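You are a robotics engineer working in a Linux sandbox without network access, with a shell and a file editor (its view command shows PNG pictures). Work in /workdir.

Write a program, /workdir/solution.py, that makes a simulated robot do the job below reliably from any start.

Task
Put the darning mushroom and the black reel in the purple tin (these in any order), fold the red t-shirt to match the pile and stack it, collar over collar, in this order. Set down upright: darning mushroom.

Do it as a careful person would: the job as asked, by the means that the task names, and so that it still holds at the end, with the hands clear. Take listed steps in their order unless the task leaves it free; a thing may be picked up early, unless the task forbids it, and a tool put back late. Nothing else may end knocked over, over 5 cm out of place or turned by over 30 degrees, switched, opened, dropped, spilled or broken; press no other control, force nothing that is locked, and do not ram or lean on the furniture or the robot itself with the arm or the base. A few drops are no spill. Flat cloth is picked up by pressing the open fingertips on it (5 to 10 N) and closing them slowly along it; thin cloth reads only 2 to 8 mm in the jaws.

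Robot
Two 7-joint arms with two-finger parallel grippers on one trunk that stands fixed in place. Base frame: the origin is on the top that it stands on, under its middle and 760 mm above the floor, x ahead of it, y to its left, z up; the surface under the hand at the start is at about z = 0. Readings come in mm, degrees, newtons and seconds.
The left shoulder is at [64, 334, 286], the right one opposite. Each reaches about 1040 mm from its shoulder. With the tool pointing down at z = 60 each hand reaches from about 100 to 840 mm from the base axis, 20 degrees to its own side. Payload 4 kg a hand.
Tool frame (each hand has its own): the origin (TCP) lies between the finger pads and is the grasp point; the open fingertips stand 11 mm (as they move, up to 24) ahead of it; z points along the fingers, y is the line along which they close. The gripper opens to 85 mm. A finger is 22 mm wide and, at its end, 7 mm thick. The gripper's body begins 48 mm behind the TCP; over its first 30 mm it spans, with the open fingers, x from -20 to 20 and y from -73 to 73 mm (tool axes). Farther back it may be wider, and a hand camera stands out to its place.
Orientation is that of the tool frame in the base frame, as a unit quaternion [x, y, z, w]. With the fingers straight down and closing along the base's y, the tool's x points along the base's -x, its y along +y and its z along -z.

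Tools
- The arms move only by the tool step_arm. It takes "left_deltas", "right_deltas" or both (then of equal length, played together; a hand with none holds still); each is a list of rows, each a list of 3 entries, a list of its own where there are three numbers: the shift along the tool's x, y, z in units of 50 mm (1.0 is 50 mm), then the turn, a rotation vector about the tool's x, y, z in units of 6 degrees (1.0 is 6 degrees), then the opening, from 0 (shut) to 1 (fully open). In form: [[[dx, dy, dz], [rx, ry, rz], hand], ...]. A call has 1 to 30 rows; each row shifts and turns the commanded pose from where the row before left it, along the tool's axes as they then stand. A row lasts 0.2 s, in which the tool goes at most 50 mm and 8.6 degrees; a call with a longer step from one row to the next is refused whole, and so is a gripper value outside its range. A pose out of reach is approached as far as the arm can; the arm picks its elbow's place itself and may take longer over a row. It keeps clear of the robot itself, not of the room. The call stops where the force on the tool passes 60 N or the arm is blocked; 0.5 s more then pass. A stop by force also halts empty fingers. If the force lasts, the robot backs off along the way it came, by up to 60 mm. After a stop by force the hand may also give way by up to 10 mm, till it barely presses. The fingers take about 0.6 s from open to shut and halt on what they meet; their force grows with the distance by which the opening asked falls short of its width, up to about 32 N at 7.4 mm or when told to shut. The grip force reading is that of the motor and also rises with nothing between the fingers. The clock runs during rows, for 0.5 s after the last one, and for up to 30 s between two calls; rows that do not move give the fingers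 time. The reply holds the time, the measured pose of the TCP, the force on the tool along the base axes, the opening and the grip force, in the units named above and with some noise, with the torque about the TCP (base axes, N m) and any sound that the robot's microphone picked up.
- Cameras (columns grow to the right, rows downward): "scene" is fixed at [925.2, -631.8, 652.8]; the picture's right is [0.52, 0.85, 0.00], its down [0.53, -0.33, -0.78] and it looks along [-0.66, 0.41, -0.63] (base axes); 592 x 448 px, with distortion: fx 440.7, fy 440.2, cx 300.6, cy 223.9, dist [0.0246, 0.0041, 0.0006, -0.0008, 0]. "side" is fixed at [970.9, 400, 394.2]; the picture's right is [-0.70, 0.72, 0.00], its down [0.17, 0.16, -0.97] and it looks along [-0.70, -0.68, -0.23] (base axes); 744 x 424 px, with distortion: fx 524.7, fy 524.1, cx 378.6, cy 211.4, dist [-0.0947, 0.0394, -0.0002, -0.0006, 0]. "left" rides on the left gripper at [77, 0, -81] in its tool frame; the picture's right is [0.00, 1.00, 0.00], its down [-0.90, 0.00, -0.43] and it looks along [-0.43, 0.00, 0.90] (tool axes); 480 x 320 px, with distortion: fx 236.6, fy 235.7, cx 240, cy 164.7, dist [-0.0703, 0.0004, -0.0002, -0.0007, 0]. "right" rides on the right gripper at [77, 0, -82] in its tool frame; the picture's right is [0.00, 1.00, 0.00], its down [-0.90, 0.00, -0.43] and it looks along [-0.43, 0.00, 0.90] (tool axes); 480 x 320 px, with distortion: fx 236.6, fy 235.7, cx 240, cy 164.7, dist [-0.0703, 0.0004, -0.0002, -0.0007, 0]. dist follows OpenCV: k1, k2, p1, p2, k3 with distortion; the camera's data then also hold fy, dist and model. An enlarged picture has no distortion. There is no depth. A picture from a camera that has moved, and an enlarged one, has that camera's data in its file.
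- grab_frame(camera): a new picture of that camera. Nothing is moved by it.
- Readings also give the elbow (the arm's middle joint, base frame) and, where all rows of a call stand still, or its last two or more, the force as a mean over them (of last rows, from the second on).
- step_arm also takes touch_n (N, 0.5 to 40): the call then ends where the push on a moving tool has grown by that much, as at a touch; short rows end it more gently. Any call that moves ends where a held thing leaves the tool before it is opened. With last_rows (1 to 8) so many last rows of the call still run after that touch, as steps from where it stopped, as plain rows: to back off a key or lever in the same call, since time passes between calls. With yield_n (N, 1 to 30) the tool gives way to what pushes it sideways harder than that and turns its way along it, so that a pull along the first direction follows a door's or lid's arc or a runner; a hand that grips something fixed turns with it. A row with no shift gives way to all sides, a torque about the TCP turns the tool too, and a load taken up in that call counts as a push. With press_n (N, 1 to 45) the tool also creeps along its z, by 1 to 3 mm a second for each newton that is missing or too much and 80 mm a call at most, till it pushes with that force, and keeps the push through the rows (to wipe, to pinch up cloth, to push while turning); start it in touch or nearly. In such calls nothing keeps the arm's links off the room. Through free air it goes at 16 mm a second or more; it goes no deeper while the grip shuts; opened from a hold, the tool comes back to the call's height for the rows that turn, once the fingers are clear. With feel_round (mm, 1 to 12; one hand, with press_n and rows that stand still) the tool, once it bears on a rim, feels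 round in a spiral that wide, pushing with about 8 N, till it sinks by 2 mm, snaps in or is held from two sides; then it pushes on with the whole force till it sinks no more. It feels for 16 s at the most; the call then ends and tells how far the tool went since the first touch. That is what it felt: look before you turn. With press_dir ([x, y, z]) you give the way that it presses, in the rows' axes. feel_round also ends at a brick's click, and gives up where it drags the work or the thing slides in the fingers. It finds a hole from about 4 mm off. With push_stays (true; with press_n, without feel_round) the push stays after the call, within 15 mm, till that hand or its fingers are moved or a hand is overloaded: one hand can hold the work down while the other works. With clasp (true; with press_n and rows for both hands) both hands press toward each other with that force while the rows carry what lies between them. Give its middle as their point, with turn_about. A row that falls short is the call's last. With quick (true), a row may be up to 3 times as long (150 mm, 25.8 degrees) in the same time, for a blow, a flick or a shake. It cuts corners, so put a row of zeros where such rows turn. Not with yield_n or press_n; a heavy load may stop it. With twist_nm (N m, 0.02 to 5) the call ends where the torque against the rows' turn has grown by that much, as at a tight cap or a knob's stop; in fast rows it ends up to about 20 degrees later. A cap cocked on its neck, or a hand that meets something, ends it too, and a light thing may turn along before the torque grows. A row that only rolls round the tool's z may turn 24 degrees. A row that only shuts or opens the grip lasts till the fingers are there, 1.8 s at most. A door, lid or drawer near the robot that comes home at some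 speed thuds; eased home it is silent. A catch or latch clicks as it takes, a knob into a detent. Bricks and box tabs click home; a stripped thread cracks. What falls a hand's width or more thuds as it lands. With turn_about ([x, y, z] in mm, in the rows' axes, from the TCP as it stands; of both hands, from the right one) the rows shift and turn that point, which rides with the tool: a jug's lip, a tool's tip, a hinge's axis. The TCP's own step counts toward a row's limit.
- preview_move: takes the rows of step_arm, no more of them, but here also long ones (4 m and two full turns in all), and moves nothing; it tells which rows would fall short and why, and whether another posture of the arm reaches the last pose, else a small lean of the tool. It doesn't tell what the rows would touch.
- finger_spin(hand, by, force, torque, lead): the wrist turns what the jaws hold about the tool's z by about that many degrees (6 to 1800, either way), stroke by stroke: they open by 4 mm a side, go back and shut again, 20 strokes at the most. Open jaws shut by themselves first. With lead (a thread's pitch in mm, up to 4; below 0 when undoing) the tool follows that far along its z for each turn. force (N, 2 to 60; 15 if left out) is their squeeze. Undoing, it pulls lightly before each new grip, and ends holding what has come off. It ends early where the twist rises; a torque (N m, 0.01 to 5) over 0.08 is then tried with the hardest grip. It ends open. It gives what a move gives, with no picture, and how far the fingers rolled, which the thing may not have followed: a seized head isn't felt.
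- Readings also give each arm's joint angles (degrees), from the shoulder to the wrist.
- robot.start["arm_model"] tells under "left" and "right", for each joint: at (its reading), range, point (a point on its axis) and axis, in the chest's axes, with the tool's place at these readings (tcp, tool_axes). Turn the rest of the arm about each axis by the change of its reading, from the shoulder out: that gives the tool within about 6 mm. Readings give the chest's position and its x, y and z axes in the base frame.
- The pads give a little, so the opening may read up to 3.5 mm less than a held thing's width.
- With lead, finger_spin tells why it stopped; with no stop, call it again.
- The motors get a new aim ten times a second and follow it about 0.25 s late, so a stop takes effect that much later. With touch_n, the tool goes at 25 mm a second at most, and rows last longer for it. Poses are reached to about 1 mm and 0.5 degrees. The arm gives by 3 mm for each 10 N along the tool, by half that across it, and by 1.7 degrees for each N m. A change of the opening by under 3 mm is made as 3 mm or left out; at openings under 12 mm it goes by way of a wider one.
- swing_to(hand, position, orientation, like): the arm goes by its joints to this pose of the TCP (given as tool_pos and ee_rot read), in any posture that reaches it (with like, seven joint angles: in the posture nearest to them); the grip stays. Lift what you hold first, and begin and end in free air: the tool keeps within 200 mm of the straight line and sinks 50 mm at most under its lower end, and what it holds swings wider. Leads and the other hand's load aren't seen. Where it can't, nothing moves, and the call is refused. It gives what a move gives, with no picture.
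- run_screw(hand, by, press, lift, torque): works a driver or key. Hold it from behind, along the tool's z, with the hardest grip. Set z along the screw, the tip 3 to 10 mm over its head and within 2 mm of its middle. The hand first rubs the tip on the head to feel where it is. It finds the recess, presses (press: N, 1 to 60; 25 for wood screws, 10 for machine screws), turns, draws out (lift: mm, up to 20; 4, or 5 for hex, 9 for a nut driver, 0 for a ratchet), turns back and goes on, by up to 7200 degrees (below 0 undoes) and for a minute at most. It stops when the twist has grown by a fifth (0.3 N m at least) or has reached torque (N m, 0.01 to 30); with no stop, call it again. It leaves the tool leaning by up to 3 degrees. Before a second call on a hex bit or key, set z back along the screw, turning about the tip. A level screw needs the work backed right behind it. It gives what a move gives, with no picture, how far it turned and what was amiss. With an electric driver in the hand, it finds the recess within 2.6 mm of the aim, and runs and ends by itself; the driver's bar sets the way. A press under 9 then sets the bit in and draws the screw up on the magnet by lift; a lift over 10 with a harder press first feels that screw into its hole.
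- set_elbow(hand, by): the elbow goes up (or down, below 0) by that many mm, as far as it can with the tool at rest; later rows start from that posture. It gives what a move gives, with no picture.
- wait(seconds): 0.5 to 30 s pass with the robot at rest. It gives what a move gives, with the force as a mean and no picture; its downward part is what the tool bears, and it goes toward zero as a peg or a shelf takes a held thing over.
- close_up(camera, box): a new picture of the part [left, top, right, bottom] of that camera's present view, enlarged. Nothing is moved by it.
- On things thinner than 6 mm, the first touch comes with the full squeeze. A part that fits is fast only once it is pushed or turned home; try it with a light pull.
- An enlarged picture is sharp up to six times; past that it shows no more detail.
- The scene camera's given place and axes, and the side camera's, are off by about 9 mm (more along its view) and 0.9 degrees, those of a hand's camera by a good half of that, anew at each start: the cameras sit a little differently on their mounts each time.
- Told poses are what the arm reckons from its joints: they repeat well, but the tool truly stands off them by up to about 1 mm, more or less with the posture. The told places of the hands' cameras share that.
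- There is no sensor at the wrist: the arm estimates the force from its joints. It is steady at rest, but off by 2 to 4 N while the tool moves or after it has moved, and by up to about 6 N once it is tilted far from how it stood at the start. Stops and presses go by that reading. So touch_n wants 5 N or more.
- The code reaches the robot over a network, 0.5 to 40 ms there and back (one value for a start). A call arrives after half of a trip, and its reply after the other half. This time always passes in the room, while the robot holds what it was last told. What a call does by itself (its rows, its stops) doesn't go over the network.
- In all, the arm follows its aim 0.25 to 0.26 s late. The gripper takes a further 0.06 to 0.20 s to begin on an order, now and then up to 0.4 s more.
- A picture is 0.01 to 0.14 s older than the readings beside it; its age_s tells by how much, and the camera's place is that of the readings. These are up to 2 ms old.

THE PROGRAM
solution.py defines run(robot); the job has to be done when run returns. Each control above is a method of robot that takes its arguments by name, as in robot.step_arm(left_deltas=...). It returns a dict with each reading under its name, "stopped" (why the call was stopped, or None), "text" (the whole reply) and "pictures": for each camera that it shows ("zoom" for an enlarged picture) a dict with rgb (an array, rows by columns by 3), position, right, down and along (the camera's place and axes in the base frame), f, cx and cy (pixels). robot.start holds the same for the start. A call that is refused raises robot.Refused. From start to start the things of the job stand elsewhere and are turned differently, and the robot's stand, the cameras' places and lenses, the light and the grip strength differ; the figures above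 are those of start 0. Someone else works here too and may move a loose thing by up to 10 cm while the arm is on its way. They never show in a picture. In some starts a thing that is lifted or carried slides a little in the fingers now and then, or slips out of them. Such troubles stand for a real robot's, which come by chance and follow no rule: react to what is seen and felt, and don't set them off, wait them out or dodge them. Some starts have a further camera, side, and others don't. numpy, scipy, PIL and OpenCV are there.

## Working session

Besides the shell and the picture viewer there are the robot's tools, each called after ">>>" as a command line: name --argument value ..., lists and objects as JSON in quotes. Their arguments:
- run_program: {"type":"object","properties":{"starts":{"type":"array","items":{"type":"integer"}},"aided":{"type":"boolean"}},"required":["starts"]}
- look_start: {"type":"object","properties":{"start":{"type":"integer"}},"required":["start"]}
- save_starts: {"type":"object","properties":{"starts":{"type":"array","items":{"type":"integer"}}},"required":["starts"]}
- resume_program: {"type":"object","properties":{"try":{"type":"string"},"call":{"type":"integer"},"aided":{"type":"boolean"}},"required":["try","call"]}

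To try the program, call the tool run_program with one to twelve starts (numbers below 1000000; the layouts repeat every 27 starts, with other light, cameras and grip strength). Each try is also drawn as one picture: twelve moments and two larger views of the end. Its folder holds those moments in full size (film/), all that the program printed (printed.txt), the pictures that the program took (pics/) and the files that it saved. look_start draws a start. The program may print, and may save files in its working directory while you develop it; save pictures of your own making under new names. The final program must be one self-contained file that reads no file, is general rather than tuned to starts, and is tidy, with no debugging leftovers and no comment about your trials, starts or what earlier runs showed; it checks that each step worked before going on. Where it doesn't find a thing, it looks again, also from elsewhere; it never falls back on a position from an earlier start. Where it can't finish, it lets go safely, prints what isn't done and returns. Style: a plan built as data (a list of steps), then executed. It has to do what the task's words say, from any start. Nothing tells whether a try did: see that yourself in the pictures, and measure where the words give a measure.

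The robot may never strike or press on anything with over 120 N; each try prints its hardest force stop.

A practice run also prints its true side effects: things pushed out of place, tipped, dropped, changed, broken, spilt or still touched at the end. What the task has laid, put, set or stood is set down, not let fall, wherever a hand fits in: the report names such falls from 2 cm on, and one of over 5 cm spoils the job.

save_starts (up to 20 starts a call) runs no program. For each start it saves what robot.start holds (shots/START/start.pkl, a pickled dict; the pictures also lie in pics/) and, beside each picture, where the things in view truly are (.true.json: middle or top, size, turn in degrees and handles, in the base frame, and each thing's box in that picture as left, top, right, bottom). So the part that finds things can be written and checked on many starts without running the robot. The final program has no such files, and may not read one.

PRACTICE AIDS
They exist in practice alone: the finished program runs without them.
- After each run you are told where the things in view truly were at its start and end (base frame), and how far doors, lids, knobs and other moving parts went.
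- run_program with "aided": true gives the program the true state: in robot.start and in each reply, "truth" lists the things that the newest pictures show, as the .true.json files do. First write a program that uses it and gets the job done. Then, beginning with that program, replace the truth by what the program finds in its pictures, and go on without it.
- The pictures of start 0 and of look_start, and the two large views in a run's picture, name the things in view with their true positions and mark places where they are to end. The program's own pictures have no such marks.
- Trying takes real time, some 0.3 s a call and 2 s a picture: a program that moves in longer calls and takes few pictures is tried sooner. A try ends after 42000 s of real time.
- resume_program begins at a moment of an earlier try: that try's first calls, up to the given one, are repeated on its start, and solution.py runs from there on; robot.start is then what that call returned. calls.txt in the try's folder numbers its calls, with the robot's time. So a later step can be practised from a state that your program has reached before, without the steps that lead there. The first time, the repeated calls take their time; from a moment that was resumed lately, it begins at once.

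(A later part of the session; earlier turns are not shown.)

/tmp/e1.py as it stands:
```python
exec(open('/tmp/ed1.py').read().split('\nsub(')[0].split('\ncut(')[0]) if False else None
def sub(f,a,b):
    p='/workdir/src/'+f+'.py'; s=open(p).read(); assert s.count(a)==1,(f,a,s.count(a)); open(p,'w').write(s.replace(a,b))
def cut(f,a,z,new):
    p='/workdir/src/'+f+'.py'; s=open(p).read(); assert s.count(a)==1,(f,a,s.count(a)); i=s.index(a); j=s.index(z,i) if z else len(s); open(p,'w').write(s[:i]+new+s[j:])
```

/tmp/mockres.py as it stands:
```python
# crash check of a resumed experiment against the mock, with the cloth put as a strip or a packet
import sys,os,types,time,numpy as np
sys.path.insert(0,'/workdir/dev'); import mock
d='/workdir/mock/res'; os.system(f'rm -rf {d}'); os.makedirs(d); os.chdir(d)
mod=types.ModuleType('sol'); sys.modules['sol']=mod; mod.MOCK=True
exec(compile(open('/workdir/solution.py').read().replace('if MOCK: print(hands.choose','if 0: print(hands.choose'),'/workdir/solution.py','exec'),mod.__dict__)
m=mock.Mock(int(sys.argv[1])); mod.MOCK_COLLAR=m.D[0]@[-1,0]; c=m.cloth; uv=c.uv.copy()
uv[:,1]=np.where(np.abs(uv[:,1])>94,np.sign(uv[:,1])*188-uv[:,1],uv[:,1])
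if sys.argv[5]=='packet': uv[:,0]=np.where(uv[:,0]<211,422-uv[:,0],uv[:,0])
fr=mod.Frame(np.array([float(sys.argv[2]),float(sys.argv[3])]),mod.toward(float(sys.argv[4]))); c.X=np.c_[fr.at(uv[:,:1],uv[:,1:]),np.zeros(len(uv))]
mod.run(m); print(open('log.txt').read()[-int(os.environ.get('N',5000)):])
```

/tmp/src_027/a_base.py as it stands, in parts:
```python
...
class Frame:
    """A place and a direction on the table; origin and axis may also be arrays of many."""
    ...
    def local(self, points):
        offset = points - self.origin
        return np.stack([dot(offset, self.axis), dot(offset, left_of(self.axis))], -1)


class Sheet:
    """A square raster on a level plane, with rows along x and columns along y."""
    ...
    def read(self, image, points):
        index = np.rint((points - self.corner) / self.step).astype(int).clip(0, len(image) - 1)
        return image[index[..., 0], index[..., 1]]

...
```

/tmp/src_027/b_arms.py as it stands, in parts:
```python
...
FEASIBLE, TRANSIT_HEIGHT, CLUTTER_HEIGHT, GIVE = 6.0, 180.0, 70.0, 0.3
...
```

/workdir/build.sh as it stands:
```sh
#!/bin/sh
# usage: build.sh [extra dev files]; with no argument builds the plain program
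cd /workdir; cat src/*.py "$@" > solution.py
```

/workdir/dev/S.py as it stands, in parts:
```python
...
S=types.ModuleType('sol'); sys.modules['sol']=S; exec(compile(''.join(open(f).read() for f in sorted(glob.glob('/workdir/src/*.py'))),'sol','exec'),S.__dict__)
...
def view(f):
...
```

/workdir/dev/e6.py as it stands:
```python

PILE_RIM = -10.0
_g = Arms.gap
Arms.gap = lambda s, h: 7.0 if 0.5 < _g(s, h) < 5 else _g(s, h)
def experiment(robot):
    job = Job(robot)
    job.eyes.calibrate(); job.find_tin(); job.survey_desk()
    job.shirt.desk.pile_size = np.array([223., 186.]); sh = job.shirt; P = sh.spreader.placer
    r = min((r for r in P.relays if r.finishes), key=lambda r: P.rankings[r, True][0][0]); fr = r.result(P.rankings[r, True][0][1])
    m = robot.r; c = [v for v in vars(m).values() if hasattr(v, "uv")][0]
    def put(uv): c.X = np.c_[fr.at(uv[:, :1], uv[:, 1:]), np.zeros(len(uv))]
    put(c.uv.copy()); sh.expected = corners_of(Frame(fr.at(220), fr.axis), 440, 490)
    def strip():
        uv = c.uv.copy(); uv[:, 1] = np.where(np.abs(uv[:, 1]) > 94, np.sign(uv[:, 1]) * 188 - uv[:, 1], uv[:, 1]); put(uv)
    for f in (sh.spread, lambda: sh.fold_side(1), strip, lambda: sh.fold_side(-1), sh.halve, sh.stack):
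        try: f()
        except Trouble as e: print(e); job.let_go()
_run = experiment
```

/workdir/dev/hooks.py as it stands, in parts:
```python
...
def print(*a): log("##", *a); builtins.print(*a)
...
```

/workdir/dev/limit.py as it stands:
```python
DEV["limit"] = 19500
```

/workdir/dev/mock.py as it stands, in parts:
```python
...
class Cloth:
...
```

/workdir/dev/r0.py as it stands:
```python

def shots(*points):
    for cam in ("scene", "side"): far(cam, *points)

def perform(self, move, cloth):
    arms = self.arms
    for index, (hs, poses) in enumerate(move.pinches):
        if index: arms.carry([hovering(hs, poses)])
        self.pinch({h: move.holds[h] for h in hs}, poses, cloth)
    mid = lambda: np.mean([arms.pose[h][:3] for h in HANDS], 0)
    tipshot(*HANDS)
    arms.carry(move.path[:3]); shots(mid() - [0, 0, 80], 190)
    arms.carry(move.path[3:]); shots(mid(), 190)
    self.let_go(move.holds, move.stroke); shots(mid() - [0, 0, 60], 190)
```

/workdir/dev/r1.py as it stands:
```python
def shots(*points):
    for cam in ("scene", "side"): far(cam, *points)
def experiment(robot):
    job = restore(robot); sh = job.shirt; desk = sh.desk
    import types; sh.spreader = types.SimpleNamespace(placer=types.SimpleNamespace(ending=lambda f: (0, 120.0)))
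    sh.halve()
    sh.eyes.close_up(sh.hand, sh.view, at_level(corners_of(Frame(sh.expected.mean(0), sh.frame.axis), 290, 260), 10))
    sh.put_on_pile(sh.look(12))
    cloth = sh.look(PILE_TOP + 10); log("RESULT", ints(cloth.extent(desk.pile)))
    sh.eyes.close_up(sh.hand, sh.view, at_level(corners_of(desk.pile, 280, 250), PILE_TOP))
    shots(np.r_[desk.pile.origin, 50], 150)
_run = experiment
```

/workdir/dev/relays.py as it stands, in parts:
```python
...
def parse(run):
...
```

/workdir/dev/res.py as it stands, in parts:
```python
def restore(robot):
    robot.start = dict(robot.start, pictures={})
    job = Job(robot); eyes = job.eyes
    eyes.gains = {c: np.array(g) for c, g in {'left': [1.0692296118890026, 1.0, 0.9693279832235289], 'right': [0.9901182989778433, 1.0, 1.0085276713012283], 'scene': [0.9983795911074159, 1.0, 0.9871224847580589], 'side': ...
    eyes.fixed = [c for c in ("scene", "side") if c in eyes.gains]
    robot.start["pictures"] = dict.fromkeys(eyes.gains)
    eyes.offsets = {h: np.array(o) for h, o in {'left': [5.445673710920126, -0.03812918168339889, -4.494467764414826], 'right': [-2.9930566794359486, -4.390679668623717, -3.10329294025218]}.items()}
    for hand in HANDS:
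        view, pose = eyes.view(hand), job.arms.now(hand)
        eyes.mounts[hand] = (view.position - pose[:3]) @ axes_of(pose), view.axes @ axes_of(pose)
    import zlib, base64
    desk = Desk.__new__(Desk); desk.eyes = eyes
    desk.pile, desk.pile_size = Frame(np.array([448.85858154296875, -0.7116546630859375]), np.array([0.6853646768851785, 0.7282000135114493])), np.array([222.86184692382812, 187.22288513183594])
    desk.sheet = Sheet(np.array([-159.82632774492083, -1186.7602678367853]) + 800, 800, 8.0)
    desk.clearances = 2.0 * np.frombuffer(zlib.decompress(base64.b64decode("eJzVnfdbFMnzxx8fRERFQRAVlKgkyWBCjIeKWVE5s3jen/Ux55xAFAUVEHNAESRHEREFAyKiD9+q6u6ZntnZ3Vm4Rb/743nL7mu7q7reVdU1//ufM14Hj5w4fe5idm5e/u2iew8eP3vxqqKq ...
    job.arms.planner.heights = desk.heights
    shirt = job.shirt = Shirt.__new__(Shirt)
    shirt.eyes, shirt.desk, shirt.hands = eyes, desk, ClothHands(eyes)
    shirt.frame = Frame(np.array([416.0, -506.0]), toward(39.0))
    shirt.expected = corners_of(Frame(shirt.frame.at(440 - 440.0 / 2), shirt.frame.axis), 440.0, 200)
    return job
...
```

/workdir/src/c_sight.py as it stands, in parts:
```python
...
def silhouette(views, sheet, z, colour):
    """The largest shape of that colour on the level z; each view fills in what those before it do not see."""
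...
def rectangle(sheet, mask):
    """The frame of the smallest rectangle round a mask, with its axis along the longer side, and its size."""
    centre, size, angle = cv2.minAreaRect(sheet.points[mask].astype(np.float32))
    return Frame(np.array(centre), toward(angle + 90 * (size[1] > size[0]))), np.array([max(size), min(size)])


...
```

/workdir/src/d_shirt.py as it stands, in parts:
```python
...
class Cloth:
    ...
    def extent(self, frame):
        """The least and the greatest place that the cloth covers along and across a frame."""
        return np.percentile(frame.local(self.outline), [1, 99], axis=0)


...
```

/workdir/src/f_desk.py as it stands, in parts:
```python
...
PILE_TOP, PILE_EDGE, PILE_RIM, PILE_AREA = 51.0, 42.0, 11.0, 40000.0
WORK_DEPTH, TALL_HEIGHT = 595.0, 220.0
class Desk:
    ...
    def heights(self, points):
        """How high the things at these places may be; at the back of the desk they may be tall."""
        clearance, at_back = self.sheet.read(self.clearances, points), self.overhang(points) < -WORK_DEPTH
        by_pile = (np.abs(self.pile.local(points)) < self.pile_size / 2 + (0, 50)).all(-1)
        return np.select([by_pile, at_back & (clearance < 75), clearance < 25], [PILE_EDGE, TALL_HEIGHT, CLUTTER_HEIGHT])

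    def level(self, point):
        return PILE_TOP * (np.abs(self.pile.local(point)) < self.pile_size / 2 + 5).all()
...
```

```bash
cd /workdir; cat > /tmp/e33.py <<'EOF'
exec(open('/tmp/e1.py').read())
sub('f_desk','''        return np.select([by_pile, at_back & (clearance < 75), clearance < 25], [PILE_EDGE, TALL_HEIGHT, CLUTTER_HEIGHT])
''','''        return np.select([by_pile, at_back & (clearance < 75), clearance < 25],
                         [PILE_EDGE, TALL_HEIGHT, CLUTTER_HEIGHT])
''')
EOF
python3 /tmp/e33.py; sed -i 's/222.86184692382812, 187.22288513183594/225.9, 190.2/' dev/res.py; ./build.sh dev/hooks.py dev/res.py dev/r0.py dev/r1.py; timeout 500 python3 /tmp/mockres.py 13 416 -506 39 strip 2>&1 | tail -30 | cut -c1-220
```

```text
CORR p012_pinch_left.pkl [-3, -6]
CORR p013_pinch_right.pkl [0, -3]
  . pinch t=53.5 n2 [0s] l [469 -381 30 -51 19 -15] F[0 0 0] g74.0 j[66 70 4 38 9 50 -19] | r [544 -466 29 -51 -7 17] F[0 0 0] g74.0 j[-26 52 -3 77 -12 65 -20] 
  . pinch t=55.6 n8 [0s] l [469 -381 -7 -51 15 -19] F[0 0 0] g74.0 j[62 71 0 42 7 43 -16] | r [544 -466 -8 -51 -11 14] F[0 0 0] g74.0 j[-21 57 0 74 -10 65 -24] 
  . pinch t=56.9 n4 [0s] l [469 -381 -7 -51 16 -18] F[0 0 0] g74.0 j[62 71 0 42 8 44 -16] | r [544 -466 -9 -51 -11 14] F[0 0 0] g74.0 j[-22 57 0 74 -10 65 -23] 
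SEAT {'left': [-2.0, -3.5], 'right': [-2.0, -3.5]}
  . pinch t=60.4 n15 [0s] l [496 -359 -1 -51 20 -15] F[0 0 0] g3.5 j[63 71 3 42 11 45 -18] | r [571 -443 -2 -51 -7 18] F[0 0 0] g3.5 j[-23 57 -2 74 -14 63 -22] 
  . pinch t=61.1 n1 [0s] l [496 -359 -1 -51 20 -15] F[0 0 0] g18.0 j[63 71 3 42 11 45 -18] | r [571 -443 -2 -51 -7 18] F[0 0 0] g18.0 j[-23 57 -2 74 -14 63 -22] 
  . pinch t=62.0 n2 [0s] l [473 -378 12 -51 19 -15] F[0 0 0] g74.0 j[65 71 2 39 11 48 -20] | r [548 -462 11 -51 -7 17] F[0 0 0] g74.0 j[-25 54 -2 77 -13 63 -20] 
  . pinch t=63.3 n4 [0s] l [473 -378 -7 -51 15 -19] F[0 0 0] g74.0 j[61 71 -2 42 9 43 -16] | r [548 -462 -8 -51 -11 14] F[0 0 0] g74.0 j[-21 57 1 73 -10 66 -24] 
  . pinch t=64.6 n4 [0s] l [473 -378 -7 -51 16 -18] F[0 0 0] g74.0 j[62 71 -1 42 9 44 -16] | r [548 -462 -9 -51 -11 14] F[0 0 0] g74.0 j[-21 57 0 74 -10 65 -23] 
SEAT {'left': [-2.0, -3.5], 'right': [-2.0, -3.5]}
  . pinch t=68.1 n15 [0s] l [500 -356 -2 -51 20 -15] F[0 0 0] g3.5 j[62 71 3 42 12 45 -18] | r [575 -440 -3 -51 -7 18] F[0 0 0] g3.5 j[-22 57 -2 73 -14 63 -22] 
  . pinch t=68.8 n1 [0s] l [500 -356 -2 -51 20 -15] F[0 0 0] g18.0 j[62 71 3 42 12 45 -18] | r [575 -440 -3 -51 -7 18] F[0 0 0] g18.0 j[-22 57 -2 73 -14 63 -22] 
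  . pinch t=69.7 n2 [0s] l [476 -375 12 -51 19 -15] F[0 0 0] g74.0 j[64 71 2 40 12 48 -19] | r [552 -459 11 -51 -7 17] F[0 0 0] g74.0 j[-24 54 -1 76 -13 64 -20] 
  . pinch t=71.0 n4 [0s] l [476 -375 -7 -51 15 -19] F[0 0 0] g74.0 j[60 71 -2 43 9 43 -15] | r [552 -459 -8 -51 -11 14] F[0 0 0] g74.0 j[-20 57 1 73 -11 66 -24] 
  . pinch t=72.3 n4 [0s] l [476 -375 -7 -51 16 -18] F[0 0 0] g74.0 j[61 71 -1 43 9 43 -16] | r [552 -459 -9 -51 -11 14] F[0 0 0] g74.0 j[-21 57 0 73 -11 65 -24] 
SEAT {'left': [-2.0, -3.5], 'right': [-2.0, -3.5]}
  . pinch t=75.8 n15 [0s] l [504 -353 -3 -51 20 -15] F[0 0 0] g3.5 j[62 71 3 43 12 45 -18] | r [579 -437 -4 -51 -7 18] F[0 0 0] g3.5 j[-22 57 -2 73 -14 63 -22] 
TIPS shut left z[-7.4, -8.9] cmd[-7.4, -8.9] pitch 6.3 lean -24 F0 g3.5 | right z[-7.4, -8.9] cmd[-7.4, -8.9] pitch 6.3 lean 18 F0 g3.5
  . carry t=79.5 n16 [0s] l [537 112 252 -46 14 -15] F[0 0 0] g3.5 j[13 18 -6 95 -10 49 33] | r [625 28 247 -46 -3 25] F[0 0 0] g3.5 j[18 47 -5 48 -21 79 -65] 
  . carry t=83.0 n15 [0s] l [365 -3 76 -45 18 -7] F[0 0 0] g3.5 j[71 28 22 122 2 14 -10] | r [457 -82 74 -45 -13 13] F[0 0 0] g3.5 j[19 40 -2 93 -18 56 -54] 
  . letgo t=85.9 n12 [0s] l [321 -50 142 -45 18 -7] F[0 0 0] g30.0 j[80 21 19 115 12 31 -26] | r [413 -129 140 -45 -13 13] F[0 0 0] g30.0 j[16 28 -1 101 -18 61 -52] 
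  . look t=88.1 swing [0s] r [427 -232 420 15 0 0] F[0 0 0] g30.0 j[15 10 0 71 0 100 0] like[15 10 0 71 0 100 0]
  . look t=90.3 swing [0s] l [406 35 346 -40 10 -8] F[0 0 0] g30.0 j[40 9 0 86 0 72 0] like[40 9 0 86 0 72 0]
  . look t=91.0 n1 [0s] l [406 35 346 -40 10 -8] F[0 0 0] g40.0 j[40 9 0 86 0 72 0] | r [427 -232 420 15 0 0] F[0 0 0] g30.0 j[15 10 0 71 0 100 0] 
LOOK p014_look_left.pkl t=91.0 wall=9 spread 0.13 truth [[391, 44, 51], [488, -32, 51], [550, -18, 51], [445, 101, 51], [413, -40, 51]] 0 0
RESULT [[-57, -80], [87, 69]]
END t 91.0 wall 9
```

>>> resume_program --try "016_start13" --call 235 --aided true

```text
start 13: the program ran to its end; ended at 417 s after 70 calls; force stops 0; side effects: none; picture: runs/028_start13/film.png
truly, at the start (base frame, mm): darning mushroom middle [199.0, -119.0, 41.0], turned 135.0 degrees; purple tin top [311.0, -191.0, 13.0], turned 135.0 degrees; black reel middle [221.0, -47.0, 29.0], turned 135.0 degrees; red t-shirt middle [688.0, -363.0, 35.0], its own corners (two of the hem, then the upper outer ends) [[714.0, -398.0, 1.0], [665.0, -377.0, 2.0], [600.0, -288.0, 1.0], [757.0, -350.0, 1.0]], the middle of its top edge [668.0, -341.0, 56.0], 18% lying open; bottle cap middle [351.0, -717.0, 185.0], turned 147.0 degrees; water bottle middle [351.0, -717.0, 94.0], turned 147.0 degrees; butterfly ornament middle [112.0, -741.0, 295.0], turned 135.0 degrees; folded yellow t-shirt middle [442.0, -2.0, 40.0], turned 136.0 degrees; crumpled tissue middle [320.0, -629.0, 8.0], its own corners [[343.0, -640.0, 0.0], [324.0, -607.0, 0.0], [301.0, -620.0, 0.0], [315.0, -656.0, 0.0]], 56% lying open; tub lid middle [339.0, -834.0, 115.0], turned 139.0 degrees; folded teal t-shirt middle [437.0, 5.0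, 19.0], turned 134.0 degrees; white pile board middle [440.0, 3.0, 5.0], turned 135.0 degrees; aerial cable end middle [-10.0, -599.0, 363.0]; tissue pack middle [210.0, -715.0, 26.0]; bead loop middle [456.0, -751.0, 5.0], turned to 0.0 degrees (shut -35.0, open 35.0); purple tin middle [311.0, -191.0, 27.0], turned 135.0 degrees
truly, at the end (base frame, mm): darning mushroom middle [332.0, -215.0, 45.0], turned 135.0 degrees; purple tin top [311.0, -191.0, 13.0], turned 135.0 degrees; black reel middle [287.0, -168.0, 33.0], turned 117.0 degrees; red t-shirt middle [459.0, -1.0, 63.0], its own corners (two of the hem, then the upper outer ends) [[437.0, -113.0, 55.0], [361.0, -43.0, 58.0], [469.0, 6.0, 72.0], [456.0, -11.0, 56.0]], the middle of its top edge [396.0, -72.0, 53.0], 28% lying open; folded yellow t-shirt middle [442.0, -2.0, 40.0], turned 136.0 degrees; folded teal t-shirt middle [437.0, 5.0, 19.0], turned 134.0 degrees; white pile board middle [440.0, 3.0, 5.0], turned 135.0 degrees; purple tin middle [311.0, -191.0, 27.0], turned 135.0 degrees; small work board middle [272.0, -152.0, 5.0], turned 135.0 degrees
truly, parts that move: bead loop turns from -35 (shut) to 35 (open) degrees: 0 at the start, 0 to 0 on the way, 0 at the end; door key turns from -35 (shut) to 35 (open) degrees: 0 at the start, 0 to 0 on the way, 0 at the end; blue door tag turns from -35 (shut) to 35 (open) degrees: -0 at the start, -0 to -0 on the way, -0 at the end; black door tag turns from -35 (shut) to 35 (open) degrees: -0 at the start, -0 to -0 on the way, -0 at the end; key fob turns from -35 (shut) to 35 (open) degrees: -0 at the start, -0 to -0 on the way, -0 at the end; cellar key turns from -35 (shut) to 35 (open) degrees: 0 at the start, 0 to 0 on the way, 0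 at the end
```

```bash
cd /workdir; grep -v "^  \. \|PREVIEW" runs/028_start13/log.txt | cut -c1-230; grep "carry\|letgo" runs/028_start13/log.txt | cut -c1-200; ls runs/028_start13/*.pkl | xargs -n1 basename | tr '\n' ' '
```

```text
STEP halve
LOOK p004_look_right.pkl t=345.9 wall=2653 spread 0.52 truth [[454, -549, 10], [401, -473, 23], [653, -321, 8], [674, -312, 31], [746, -238, 2]] 0.54 42.0
FOLDED 430 [[1, -97], [438, 97]] pile [[-393, -467], [48, -232]] area 787 ridges 0.6
   -> [416, -506] 39 [[2, -98], [438, 97]] fill 0.93
CHOSE cost 7.1 span 0 left [672, -216] in -141 -> [508, -360, 32] right [753, -320] in -141 -> [597, -462, 25] stroke -141 cpu 0.6
PINCH {'left': (4, 3.0), 'right': (4, 3.0)}
CORR p005_pinch_left.pkl [3, -2]
CORR p006_pinch_right.pkl [1, 0]
SEAT {'left': [4.1, 0.4], 'right': [3.3, -0.8]}
TIPS shut left z[3.5, 0.4] cmd[1.1, -1.5] pitch 14.1 lean 42 F9 g6.8 | right z[2.3, -0.8] cmd[0.3, -2.5] pitch 14.4 lean 12 F7 g6.0
DRIFT p010_carry_right.pkl [2, -19]
LOOK p016_look_right.pkl t=381.5 wall=3192 spread 0.27 truth [[547, -489, 8], [489, -411, 10], [600, -378, 24], [590, -394, 5], [511, -447, 9]] 0.28 35.0
FOLDED 226 [[97, -112], [317, 89]] pile [[-292, -472], [-69, -255]] area 409 ridges 0.57
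   -> [424, -516] 40 [[97, -101], [317, 100]] fill 0.93
LOOK p019_look_right.pkl t=384.3 wall=3204 spread 0.27 truth [[547, -489, 8], [489, -411, 10], [600, -378, 24], [590, -394, 5], [511, -447, 9]] 0.28 35.0
FOLDED 226 [[101, -100], [318, 101]] pile [[-290, -470], [-67, -255]] area 407 ridges 0.57
   -> [424, -516] 40 [[101, -101], [319, 100]] fill 0.93
CHOSE cost 6.3 span 0 left [506, -353] in 28 -> [361, 6, 73] right [592, -452] in 40 -> [453, -74, 75] stroke -133 cpu 0.5
PINCH {'left': (7, 6.2), 'right': (7, 6.2)}
CORR p020_pinch_left.pkl [-2, -5]
CORR p021_pinch_right.pkl [-5, -1]
SEAT {'left': [4.4, 0.2], 'right': [4.0, -0.6]}
TIPS shut left z[4.4, 0.5] cmd[1.4, -2.1] pitch 14.8 lean -24 F6 g8.5 | right z[3.6, -0.2] cmd[1.0, -2.5] pitch 14.4 lean 18 F13 g8.8
LOOK p029_look_left.pkl t=416.9 wall=3870 spread 0.20 truth [[437, -113, 55], [361, -43, 58], [469, 6, 72], [456, -11, 56], [396, -72, 53]] 0.28 83.0
RESULT [[-97, -96], [96, 81]]
END t 416.9 wall 3880
  . carry t=367.2 n18 [147s] l [595 -289 129 -50 14 -41] F[0 1 1] g6.4 j[34 55 -14 66 -27 23 33] | r [679 -393 128 -51 7 -7] F[0 0 -2] g3.6 j[-1 44 3 71 5 58 -50] 
DRIFT p010_carry_right.pkl [2, -19]
  . carry t=369.8 n8 [73s] l [505 -382 33 -51 33 -28] F[0 0 0] g6.4 j[77 66 28 64 -13 14 -11] | r [601 -475 26 -51 8 -9] F[0 0 0] g3.6 j[-7 44 6 93 7 33 -46] 
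  . letgo t=373.6 n12 [77s] l [460 -418 98 -51 33 -28] F[-1 0 1] g30.4 j[82 63 32 59 -12 25 -16] | r [557 -512 92 -51 8 -9] F[-1 0 -2] g29.6 j[-13 35 4 98 7 38 -40] 
  . carry t=406.5 n29 [276s] l [361 6 75 -57 13 -5] F[1 0 0] g7.5 j[62 28 14 118 1 22 6] | r [454 -75 70 -46 -18 17] F[1 2 -1] g8.1 j[10 45 -13 89 -15 59 -56] 
  . letgo t=409.5 n12 [121s] l [317 -41 141 -57 13 -6] F[0 0 -1] g29.6 j[76 22 20 112 2 36 -3] | r [410 -120 141 -46 -17 17] F[0 1 -2] g30.0 j[5 32 -13 98 -16 63 -54] 
p000_start_left.pkl p001_start_right.pkl p002_look_right.pkl p003_look_right.pkl p004_look_right.pkl p005_pinch_left.pkl p006_pinch_right.pkl p007_pinch_left.pkl p008_pinch_right.pkl p009_carry_left.pkl p010_carry_right.pkl p011_letgo_scene.pkl p012_letgo_left.pkl p013_letgo_right.pkl p014_letgo_left.pkl p015_letgo_right.pkl p016_look_right.pkl p017_start_zright.pkl p018_look_right.pkl p019_look_right.pkl p020_pinch_left.pkl p021_pinch_right.pkl p022_pinch_left.pkl p023_pinch_right.pkl p024_letgo_scene.pkl p025_letgo_left.pkl p026_letgo_right.pkl p027_letgo_left.pkl p028_letgo_right.pkl p029_look_left.pkl p030_start_zleft.pkl p031_start_scene.pkl p032_start_zscene.pkl p033_start_side.pkl p034_start_zside.pkl p035_end_scene.pkl p036_end_side.pkl 
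```

```bash
cd /workdir; cat dev/pics.py | head -20; W=520 C=3 python3 dev/pics.py 028 13:17,25,26,29,30,32,34,27,24
```

```text
# pics.py RUN start:n,n,... [start:n..] : raw pictures side by side (480x320 each)
import sys; sys.path.insert(0,'/workdir/dev')
from S import *
ims=[]; W=int(os.environ.get('W',400)); H=W*2//3
for a in sys.argv[2:]:
    s,ns=a.split(':')
    for n in ns.split(','):
        f=glob.glob(f'/workdir/runs/{sys.argv[1]}_start{s}/p{int(n):03d}_*.pkl')[0]; p=pickle.load(open(f,'rb')); im=p['rgb'].astype('f4')
        if 'scene' in f and os.environ.get('CROP'):
            l,t,w=map(int,os.environ['CROP'].split(',')); im=im[t:t+w*2//3,l:l+w]
        im=im*min(3,120/np.percentile(im,75))
        ims.append(label(cv2.resize(im,(W,H),interpolation=cv2.INTER_AREA if im.shape[1]>W else cv2.INTER_CUBIC).clip(0,255).astype('u1'),s+' '+os.path.basename(f)[:-4]))
show(ims,int(os.environ.get('C',4)),.8)
```

View /workdir/view/a.png

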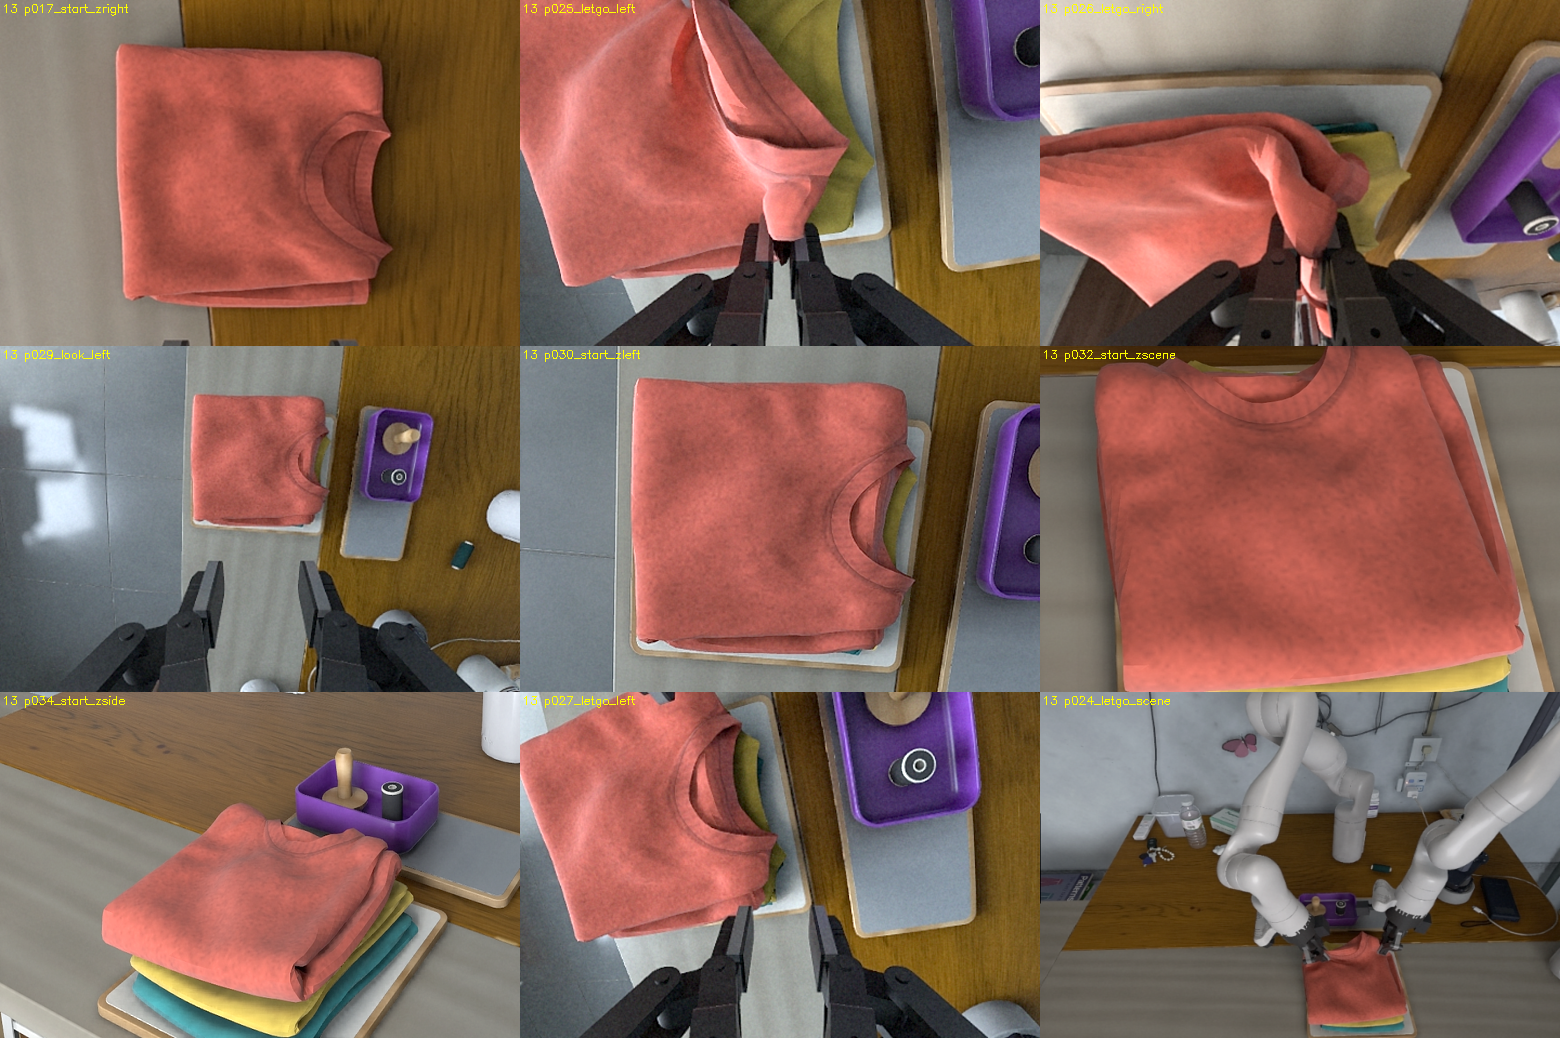

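```bash
cd /workdir; cat > /tmp/m1.py <<'EOF'
import sys; sys.path.insert(0,'/workdir/dev')
from S import *
pile=S.Frame(np.array([448.86,-0.71]),np.array([0.68536,0.72820]))
v=view('/workdir/runs/028_start13/p029_look_left.pkl'); sh=S.Sheet(pile.origin,440,2.)
for z in (55,61,68):
    m,_=S.silhouette([v],sh,z,S.is_red); c=S.Cloth(sh,m,None); print(z,c.extent(pile).round(), S.rectangle(sh,m)[1].round())
print(pile.local(np.array([[437,-113],[361,-43],[396,-72],[459,-1],[442,-2]])).round())
for n,t in v.T.items():
    if 'shirt' in n: print(t)
EOF
python3 /tmp/m1.py; ./build.sh dev/hooks.py dev/e6.py; timeout 550 python3 dev/mock.py 2 2>&1 | grep -v "^  \. \|PREVIEW" | tail -40 | cut -c1-200
```

```text
55 [[-112. -112.]
 [ 110.   95.]] [223. 205.]
61 [[-110. -110.]
 [ 109.   94.]] [219. 202.]
68 [[-108. -109.]
 [ 107.   92.]] [216. 198.]
[[-90. -68.]
 [-91.  35.]
 [-88. -10.]
 [  7.  -8.]
 [ -6.   4.]]
{'name': 'red t-shirt', 'centre': [459.0, -1.0, 63.0], 'corners': [[326.0, -12.0, 64.0], [457.0, -137.0, 64.0], [592.0, 5.0, 53.0], [453.0, 131.0, 77.0]], 'top_z': 83.0, 'own_corners': [[437.0, -113.0, 55.0], [361.0, -43.0, 58.0], [469.0, 6.0, 72.0], [456.0, -11.0, 56.0]], 'lies_open': 0.28, 'neck': [396.0, -72.0, 53.0]}
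{'name': 'folded yellow t-shirt', 'centre': [442.0, -2.0, 40.0], 'size': [189.0, 229.0, 21.0], 'yaw': 136.0, 'tilt': 0, 'foot_top_z': [30.0, 51.0]}
{'name': 'folded teal t-shirt', 'centre': [437.0, 5.0, 19.0], 'size': [189.0, 229.0, 21.0], 'yaw': 134.0, 'tilt': 0, 'foot_top_z': [7.0, 31.0]}
the folded shirt is not of the pile's size
sim 144 calls 74 wall 200 {'short': 0, 'near': np.float64(146.92336818154894)}
```

```bash
cd /workdir; cat dev/e6.py | head -30; f=$(ls -t /tmp/*/log.txt /workdir/*/log.txt /workdir/log.txt 2>/dev/null | head -1); echo $f; grep -v "^  \. \|PREVIEW" $f | cut -c1-180 | tail -60
```

```text
PILE_RIM = -10.0
_g = Arms.gap
Arms.gap = lambda s, h: 7.0 if 0.5 < _g(s, h) < 5 else _g(s, h)
def experiment(robot):
    job = Job(robot)
    job.eyes.calibrate(); job.find_tin(); job.survey_desk()
    job.shirt.desk.pile_size = np.array([223., 186.]); sh = job.shirt; P = sh.spreader.placer
    r = min((r for r in P.relays if r.finishes), key=lambda r: P.rankings[r, True][0][0]); fr = r.result(P.rankings[r, True][0][1])
    m = robot.r; c = [v for v in vars(m).values() if hasattr(v, "uv")][0]
    def put(uv): c.X = np.c_[fr.at(uv[:, :1], uv[:, 1:]), np.zeros(len(uv))]
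    put(c.uv.copy()); sh.expected = corners_of(Frame(fr.at(220), fr.axis), 440, 490)
    def strip():
        uv = c.uv.copy(); uv[:, 1] = np.where(np.abs(uv[:, 1]) > 94, np.sign(uv[:, 1]) * 188 - uv[:, 1], uv[:, 1]); put(uv)
    for f in (sh.spread, lambda: sh.fold_side(1), strip, lambda: sh.fold_side(-1), sh.halve, sh.stack):
        try: f()
        except Trouble as e: print(e); job.let_go()
_run = experiment
/tmp/mock/log.txt
drag open [0s] t=21.9  | l [350 119 160] e0 F[0 0 0] g32/0 j[ 36 21 0 110 1 54 38] | r [ 400 -620 300] e0 F[0 0 0] g85/0 j[-39 20 2 84 -1 77 1]
line look [0s] t=25.0  | l [300 130 400] e0 F[0 0 0] g85/0 j[ 28 -13 3 105 -15 73 47] | r [ 300 -330 400] e0 F[0 0 0] g85/0 j[-31 -15 -1 106 -22 89 90]
  truth line [[400, -340, 0], [430, -100, 0], [350, 125, 0], [440, -270, 0], [420, 60, 0]] 0 0
ends over [0s] t=28.5  | l [347 117 24] e0 F[0 0 0] g40/0 j[ 32 38 0 117 -10 31 -30] | r [ 395 -332 24] e0 F[0 0 0] g40/0 j[ -1 37 -2 120 3 31 3]
  truth ends0 [[400, -340, 0], [430, -100, 0], [350, 125, 0], [440, -270, 0], [420, 60, 0]] 0 0
ends shut [0s] t=30.0  | l [349 99 25] e0 F[0 0 0] g0/0 j[ 34 39 0 115 -10 33 -32] | r [ 393 -315 25] e0 F[0 0 0] g0/0 j[ 2 37 -1 120 2 31 1]
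  truth ends1 [[400, -340, 0], [430, -100, 0], [350, 125, 0], [440, -270, 0], [420, 60, 0]] 0 0
dist 415.6804464589043
up [0s] t=31.1  | l [349 99 145] e0 F[0 0 0] g0/0 j[ 42 21 5 115 -2 45 -42] | r [ 393 -315 145] e0 F[0 0 0] g0/0 j[ 1 17 -2 121 1 42 3]
stretch [0s] t=32.2  | l [348 107 145] e0 F[0 0 0] g0/0 j[ 40 20 3 116 -2 44 -42] | r [ 394 -323 145] e0 F[0 0 0] g0/0 j[ 0 17 -1 121 1 42 4]
tension 0.0
stretch [0s] t=33.3  | l [347 115 145] e0 F[0 0 0] g0/0 j[ 38 20 2 117 -1 44 -42] | r [ 395 -330 145] e0 F[0 0 0] g0/0 j[ -1 17 -1 121 0 42 6]
tension 0.0
stretch [0s] t=34.4  | l [346 123 145] e0 F[0 0 0] g0/0 j[ 37 19 1 118 -1 43 -41] | r [ 396 -338 145] e0 F[0 0 0] g0/0 j[ -2 17 -1 120 0 42 8]
tension 0.0
stretch [0s] t=35.5  | l [346 131 145] e0 F[0 0 0] g0/0 j[ 35 19 1 118 0 43 -40] | r [ 397 -346 145] e0 F[0 0 0] g0/0 j[ -3 17 0 120 0 42 9]
tension 0.0
dist 471.68044645890427
spread [0s] t=37.6  | l [493 168 440] e0 F[0 0 0] g0/0 j[ 7 14 3 71 -24 89 -17] | r [ 584 -264 440] e0 F[0 0 0] g0/0 j[ -9 28 -4 50 -23 99 13]
  truth spread [[400, -340, 0], [430, -100, 0], [350, 125, 0], [440, -270, 0], [420, 60, 0]] 0 0
lay [0s] t=41.7  | l [196 118 40] e0 F[0 0 0] g0/0 j[ 26 36 -4 134 -40 32 -4] | r [ 294 -338 40] e0 F[0 0 0] g0/0 j[-28 36 -3 133 -30 33 66]
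lay open [0s] t=43.6  | l [188 116 160] e0 F[0 0 0] g32/0 j[ 32 15 2 129 -28 55 -22] | r [ 285 -340 160] e0 F[0 0 0] g32/0 j[-26 15 2 128 -21 57 54]
diag look [0s] t=46.5  | l [300 130 400] e0 F[0 0 0] g85/0 j[ 30 -13 4 105 -15 73 47] | r [ 300 -330 400] e0 F[0 0 0] g85/0 j[-25 -15 3 106 -21 88 88]
  truth diag [[290, -330, 0], [430, -100, 0], [195, 115, 0], [540, -170, 0], [420, 60, 0]] 0 0
side over [0s] t=49.8  | l [ 509 -178 22] e0 F[0 0 0] g50/0 j[ 43 69 -5 41 -6 72 105] | r [ 292 -313 23] e0 F[0 0 0] g50/0 j[ 10 37 -3 131 16 31 5]
  truth side0 [[290, -330, 0], [430, -100, 0], [195, 115, 0], [540, -170, 0], [420, 60, 0]] 0 0
side shut [0s] t=51.3  | l [ 497 -158 24] e0 F[0 0 0] g0/0 j[ 42 65 -4 50 -6 67 106] | r [ 280 -294 24] e0 F[0 0 0] g0/0 j[ 14 36 -3 132 13 30 3]
  truth side1 [[290, -330, 0], [430, -100, 0], [195, 115, 0], [540, -170, 0], [420, 60, 0]] 0 0
dist 255.99223878633012 rel {'left': np.float64(-179.33332575606153), 'right': np.float64(0.6666742439384734)}
raise [0s] t=55.6  | l [607 51 505] e0 F[0 0 0] g0/0 j[ 19 28 1 40 -18 89 61] | r [ 637 -193 435] e0 F[0 0 0] g0/0 j[ 2 34 -3 40 -17 96 90]
  truth raised [[290, -330, 0], [430, -100, 0], [195, 115, 0], [540, -170, 0], [420, 60, 0]] 0 0
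lay [0s] t=60.3  | l [134 -7 36] e0 F[0 0 0] g0/0 j[ 71 36 -1 119 -11 32 20] | r [ 236 -243 36] e0 F[0 0 0] g0/0 j[ -6 38 -8 134 -21 33 116]
  truth laid [[290, -330, 0], [430, -100, 0], [195, 115, 0], [540, -170, 0], [420, 60, 0]] 0 0
lay open [0s] t=62.2  | l [128 -8 156] e0 F[0 0 0] g32/0 j[ 73 21 0 113 -8 53 15] | r [ 230 -243 156] e0 F[0 0 0] g32/0 j[ -6 17 -8 130 -17 59 108]
flat look [0s] t=64.3  | l [300 130 400] e0 F[0 0 0] g85/0 j[ 46 -14 16 105 -11 72 42] | r [ 300 -330 400] e0 F[0 0 0] g85/0 j[-19 -15 7 106 -20 87 86]
  truth flat [[215, -270, 0], [520, -235, 0], [570, 60, 0], [100, 0, 0], [320, 120, 0]] 0 0
hem 307.001628660175 span 473.8143096192853 len 375.51631123028466
fold over [0s] t=67.4  | l [124 -30 23] e0 F[0 0 0] g40/0 j[ 77 38 -4 118 6 29 -3] | r [ 220 -247 24] e0 F[0 0 0] g40/0 j[ 53 47 -14 133 43 45 -11]
  truth fold0 [[215, -270, 0], [520, -235, 0], [570, 60, 0], [100, 0, 0], [320, 120, 0]] 0 0
fold shut [0s] t=68.9  | l [142 -28 25] e0 F[0 0 0] g0/0 j[ 75 38 -4 117 5 29 0] | r [ 238 -245 25] e0 F[0 0 0] g0/0 j[ 54 46 -8 132 40 44 -4]
  truth fold1 [[215, -270, 0], [520, -235, 0], [570, 60, 0], [100, 0, 0], [320, 120, 0]] 0 0
fold [0s] t=71.8  | l [357 0 37] e0 F[0 0 0] g0/0 j[ 36 49 -5 91 -11 57 50] | r [ 318 -235 38] e0 F[0 0 0] g0/0 j[ 38 50 -3 107 23 65 38]
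  truth over [[215, -270, 0], [520, -235, 0], [570, 60, 0], [100, 0, 0], [320, 120, 0]] 0 0
fold open [0s] t=73.7  | l [387 4 157] e0 F[0 0 0] g25/0 j[ 36 40 -2 80 -11 76 50] | r [ 348 -232 158] e0 F[0 0 0] g25/0 j[ 38 38 0 100 20 82 48]
  truth let [[215, -270, 0], [520, -235, 0], [570, 60, 0], [100, 0, 0], [320, 120, 0]] 0 0
folded look [0s] t=76.2  | l [300 130 400] e0 F[0 0 0] g85/0 j[ 28 -13 3 105 -15 73 47] | r [ 300 -330 400] e0 F[0 0 0] g85/0 j[ 4 -17 22 106 -15 85 78]
  truth folded [[215, -270, 0], [520, -235, 0], [570, 60, 0], [100, 0, 0], [320, 120, 0]] 0 0
fold over [0s] t=79.3  | l [554 29 24] e0 F[0 0 0] g40/0 j[ 5 54 -11 100 -67 31 132] | r [ 510 -220 22] e0 F[0 0 0] g40/0 j[ 13 43 -1 103 1 34 83]
  truth fold0 [[215, -270, 0], [520, -235, 0], [570, 60, 0], [100, 0, 0], [320, 120, 0]] 0 0
fold shut [0s] t=80.8  | l [536 27 25] e0 F[0 0 0] g0/0 j[ 4 53 -14 103 -69 28 135] | r [ 492 -222 24] e0 F[0 0 0] g0/0 j[ 13 42 -1 106 1 32 82]
  truth fold1 [[215, -270, 0], [520, -235, 0], [570, 60, 0], [100, 0, 0], [320, 120, 0]] 0 0
fold [0s] t=83.7  | l [342 -60 59] e69 F[0 0 0] g0/0 j[ 78 55 46 143 -143 72 172] | r [ 418 -228 38] e0 F[0 0 0] g0/0 j[ 28 35 7 122 12 24 64]
   ! left 8 short 11 1; left 9 short 55 6; left 10 short 64 7; left 11 short 69 8; 
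  truth over [[215, -270, 0], [520, -235, 0], [570, 60, 0], [100, 0, 0], [320, 120, 0]] 0 0
fold open [0s] t=85.8  | l [311 -50 197] e65 F[0 0 0] g25/0 j[ 100 20 61 143 -129 35 159] | r [ 388 -232 158] e0 F[0 0 0] g25/0 j[ 25 16 1 120 12 44 64]
   ! left 0 short 34 4; left 1 short 68 8; left 2 short 68 8; left 3 short 68 8; left 4 short 72 9; left 5 short 95 11; left 6 short 89 10; left 7 short 65 6; 
  truth let [[215, -270, 0], [520, -235, 0], [570, 60, 0], [100, 0, 0], [320, 120, 0]] 0 0
folded look [0s] t=87.7  | l [300 130 400] e0 F[0 0 0] g85/0 j[ 49 -14 18 105 -10 72 41] | r [ 300 -330 400] e0 F[0 0 0] g85/0 j[ -3 -16 18 106 -17 86 81]
  truth folded [[215, -270, 0], [520, -235, 0], [570, 60, 0], [100, 0, 0], [320, 120, 0]] 0 0
wall 00:46:59
```

```bash
cd /workdir; grep -n "chdir\|log.txt" dev/mock.py; f=$(find /tmp /workdir -name log.txt -mmin -8 | head -1); echo $f; grep -v "^  \. \|PREVIEW" $f | cut -c1-170 | tail -50
```

```text
168:    i=int(sys.argv[1]); d=f'/workdir/mock/m_start{i}'; os.system(f'rm -rf {d}'); os.makedirs(d); os.chdir(d)
/workdir/mock/m_start2/log.txt
DESK [405, 261] 1 [225, 183] true None None places 758
PLACER cpu 175.8 least 7.8
LOOK p015_look_right.pkl t=20.8 wall=180 spread 0.97 truth [[166, 139, 0], [58, -158, 0], [342, -357, 0], [512, 109, 0], [510, -154, 0]] 0 0
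LIE (0, [112, -9], -20, 0.5, [('hem', 1), ('hem', -1), ('cuff', 1), ('cuff', -1)])
NECK p016_face_zright.pkl 0.0 true face 1
VERDICT True doubts 0 rough 0.26 (mean 0.5 p96 3 ridges 0.00) side 0.9 end 12.7 least 7.8
STEP fold_side 1
LOOK p020_look_right.pkl t=29.6 wall=188 spread 0.97 truth [[166, 139, 0], [58, -158, 0], [342, -357, 0], [512, 109, 0], [510, -154, 0]] 0 0
CHOSE cost 4.7 span 0 left [173, 113] in -145 -> [136, 32, 19] right [501, 89] in -145 -> [415, -139, 24] stroke -110 cpu 0.3
PINCH {'left': (2.0, 0.5), 'right': (2.0, 0.5)}
CORR p021_pinch_left.pkl [1, -1]
CORR p022_pinch_right.pkl [1, 1]
SEAT {'left': [-2.0, -3.5], 'right': [-2.0, -3.5]}
TIPS shut left z[-4.7, -7.0] cmd[-5.0, -6.5] pitch 9.9 lean -24 F0 g7.0 | right z[-4.7, -7.0] cmd[-5.0, -6.5] pitch 9.6 lean -6 F0 g7.0
LOOK p026_look_right.pkl t=62.1 wall=191 spread 0.77 truth [[134, 43, 0], [58, -158, 0], [342, -357, 0], [433, -127, 0], [510, -154, 0]] 0 0
STEP fold_side -1
LOOK p027_look_right.pkl t=66.5 wall=191 spread 0.51 truth [[122, 19, 0], [102, -38, 0], [447, -68, 0], [406, -180, 0], [510, -154, 0]] 0 0
STEP halve
LOOK p028_look_right.pkl t=68.7 wall=191 spread 0.50 truth [[122, 19, 0], [102, -38, 0], [447, -68, 0], [406, -180, 0], [510, -154, 0]] 0 0
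FOLDED 430 [[2, -91], [435, 90]] pile [[-323, -494], [129, -186]] area 749 ridges 0.12
   -> [111, -10] -20 [[2, -90], [435, 90]] fill 0.96
CHOSE cost 4.9 span 0 left [493, -78] in 160 -> [287, -12, 31] right [447, -202] in 160 -> [244, -133, 25] stroke 160 cpu 0.5
PINCH {'left': (4, 3.0), 'right': (4, 3.0)}
CORR p029_pinch_left.pkl [4, 2]
CORR p030_pinch_right.pkl [3, -1]
SEAT {'left': [-2.0, -3.5], 'right': [-2.0, -3.5]}
TIPS shut left z[-4.8, -6.8] cmd[-5.0, -6.5] pitch 8.4 lean 36 F0 g7.0 | right z[-4.9, -6.8] cmd[-5.0, -6.5] pitch 7.9 lean 6 F0 g7.0
DRIFT p032_carry_right.pkl [-22, 9]
LOOK p033_look_right.pkl t=98.1 wall=196 spread 0.24 truth [[218, -17, 0], [198, -70, 0], [356, -156, 0], [390, -45, 0], [274, -67, 0]] 0 0
FOLDED 223 [[95, -90], [309, 90]] pile [[-231, -452], [4, -222]] area 357 ridges 0.17
   -> [114, -4] -22 [[95, -90], [310, 89]] fill 0.93
STEP stack
NECK p035_pile_zleft.pkl -0.0 true face 
NECK p035_pile_zleft.pkl 0.034 true face 
LOOK p036_look_right.pkl t=103.2 wall=197 spread 0.24 truth [[218, -17, 0], [198, -70, 0], [356, -156, 0], [390, -45, 0], [274, -67, 0]] 0 0
FOLDED 226 [[94, -90], [310, 88]] pile [[-230, -449], [6, -222]] area 357 ridges 0.17
   -> [113, -5] -22 [[94, -90], [310, 88]] fill 0.93
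CHOSE cost 13.8 span 0 left [282, -1] in -22 -> [346, 334, 76] right [237, -125] in -22 -> [352, 179, 71] stroke -179 cpu 1.0
PINCH {'right': (7, 6.2)}
CORR p037_pinch_right.pkl [-2, 0]
SEAT {'right': [-2.0, -3.5]}
TIPS shut right z[-5.0, -6.5] cmd[-5.0, -6.5] pitch 6.2 lean -12 F0 g7.0
PINCH {'left': (7, 6.2)}
CORR p038_pinch_left.pkl [-1, 4]
SEAT {'left': [-2.0, -3.5]}
TIPS shut left z[-5.0, -6.5] cmd[-5.0, -6.5] pitch 6.2 lean 6 F0 g7.0
LOOK p039_look_right.pkl t=143.7 wall=200 spread 0.18 truth [[416, 319, 51], [434, 179, 51], [480, 166, 0], [497, 311, 51], [389, 247, 51]] 0 0
FOLDED 226 [[-55, -92], [111, 91]] pile [[-55, -92], [111, 91]] area 270 ridges 0.14
## the folded shirt is not of the pile's size
END t 144.4 wall 201
find: ‘/tmp/bash_tool_9eb0184b-df27-4bb8-a229-56f8141d9d52’: Permission denied
```

```bash
cd /workdir; echo 'DEV["limit"] = 15800' > dev/limit.py; ./build.sh dev/hooks.py dev/limit.py; rm -rf /tmp/src_029; cp -r src /tmp/src_029; python3 -m pyflakes solution.py 2>&1 | head; python3 -c "import ast;ast.parse(open('solution.py').read())"; tail -3 solution.py
```

```text
python3.13: No module named pyflakes
hook(ClothHands, "press_on", after=lambda r, s, holds, poses, force: log("SEAT", {h: np.round(o.heights(r[h]) + GIVE * force, 1).tolist() for h, o in holds.items()}))
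hook(ClothHands, "pinch", after=lambda r, s, holds, poses, c: tips_log("shut", holds))
DEV["limit"] = 15800
```

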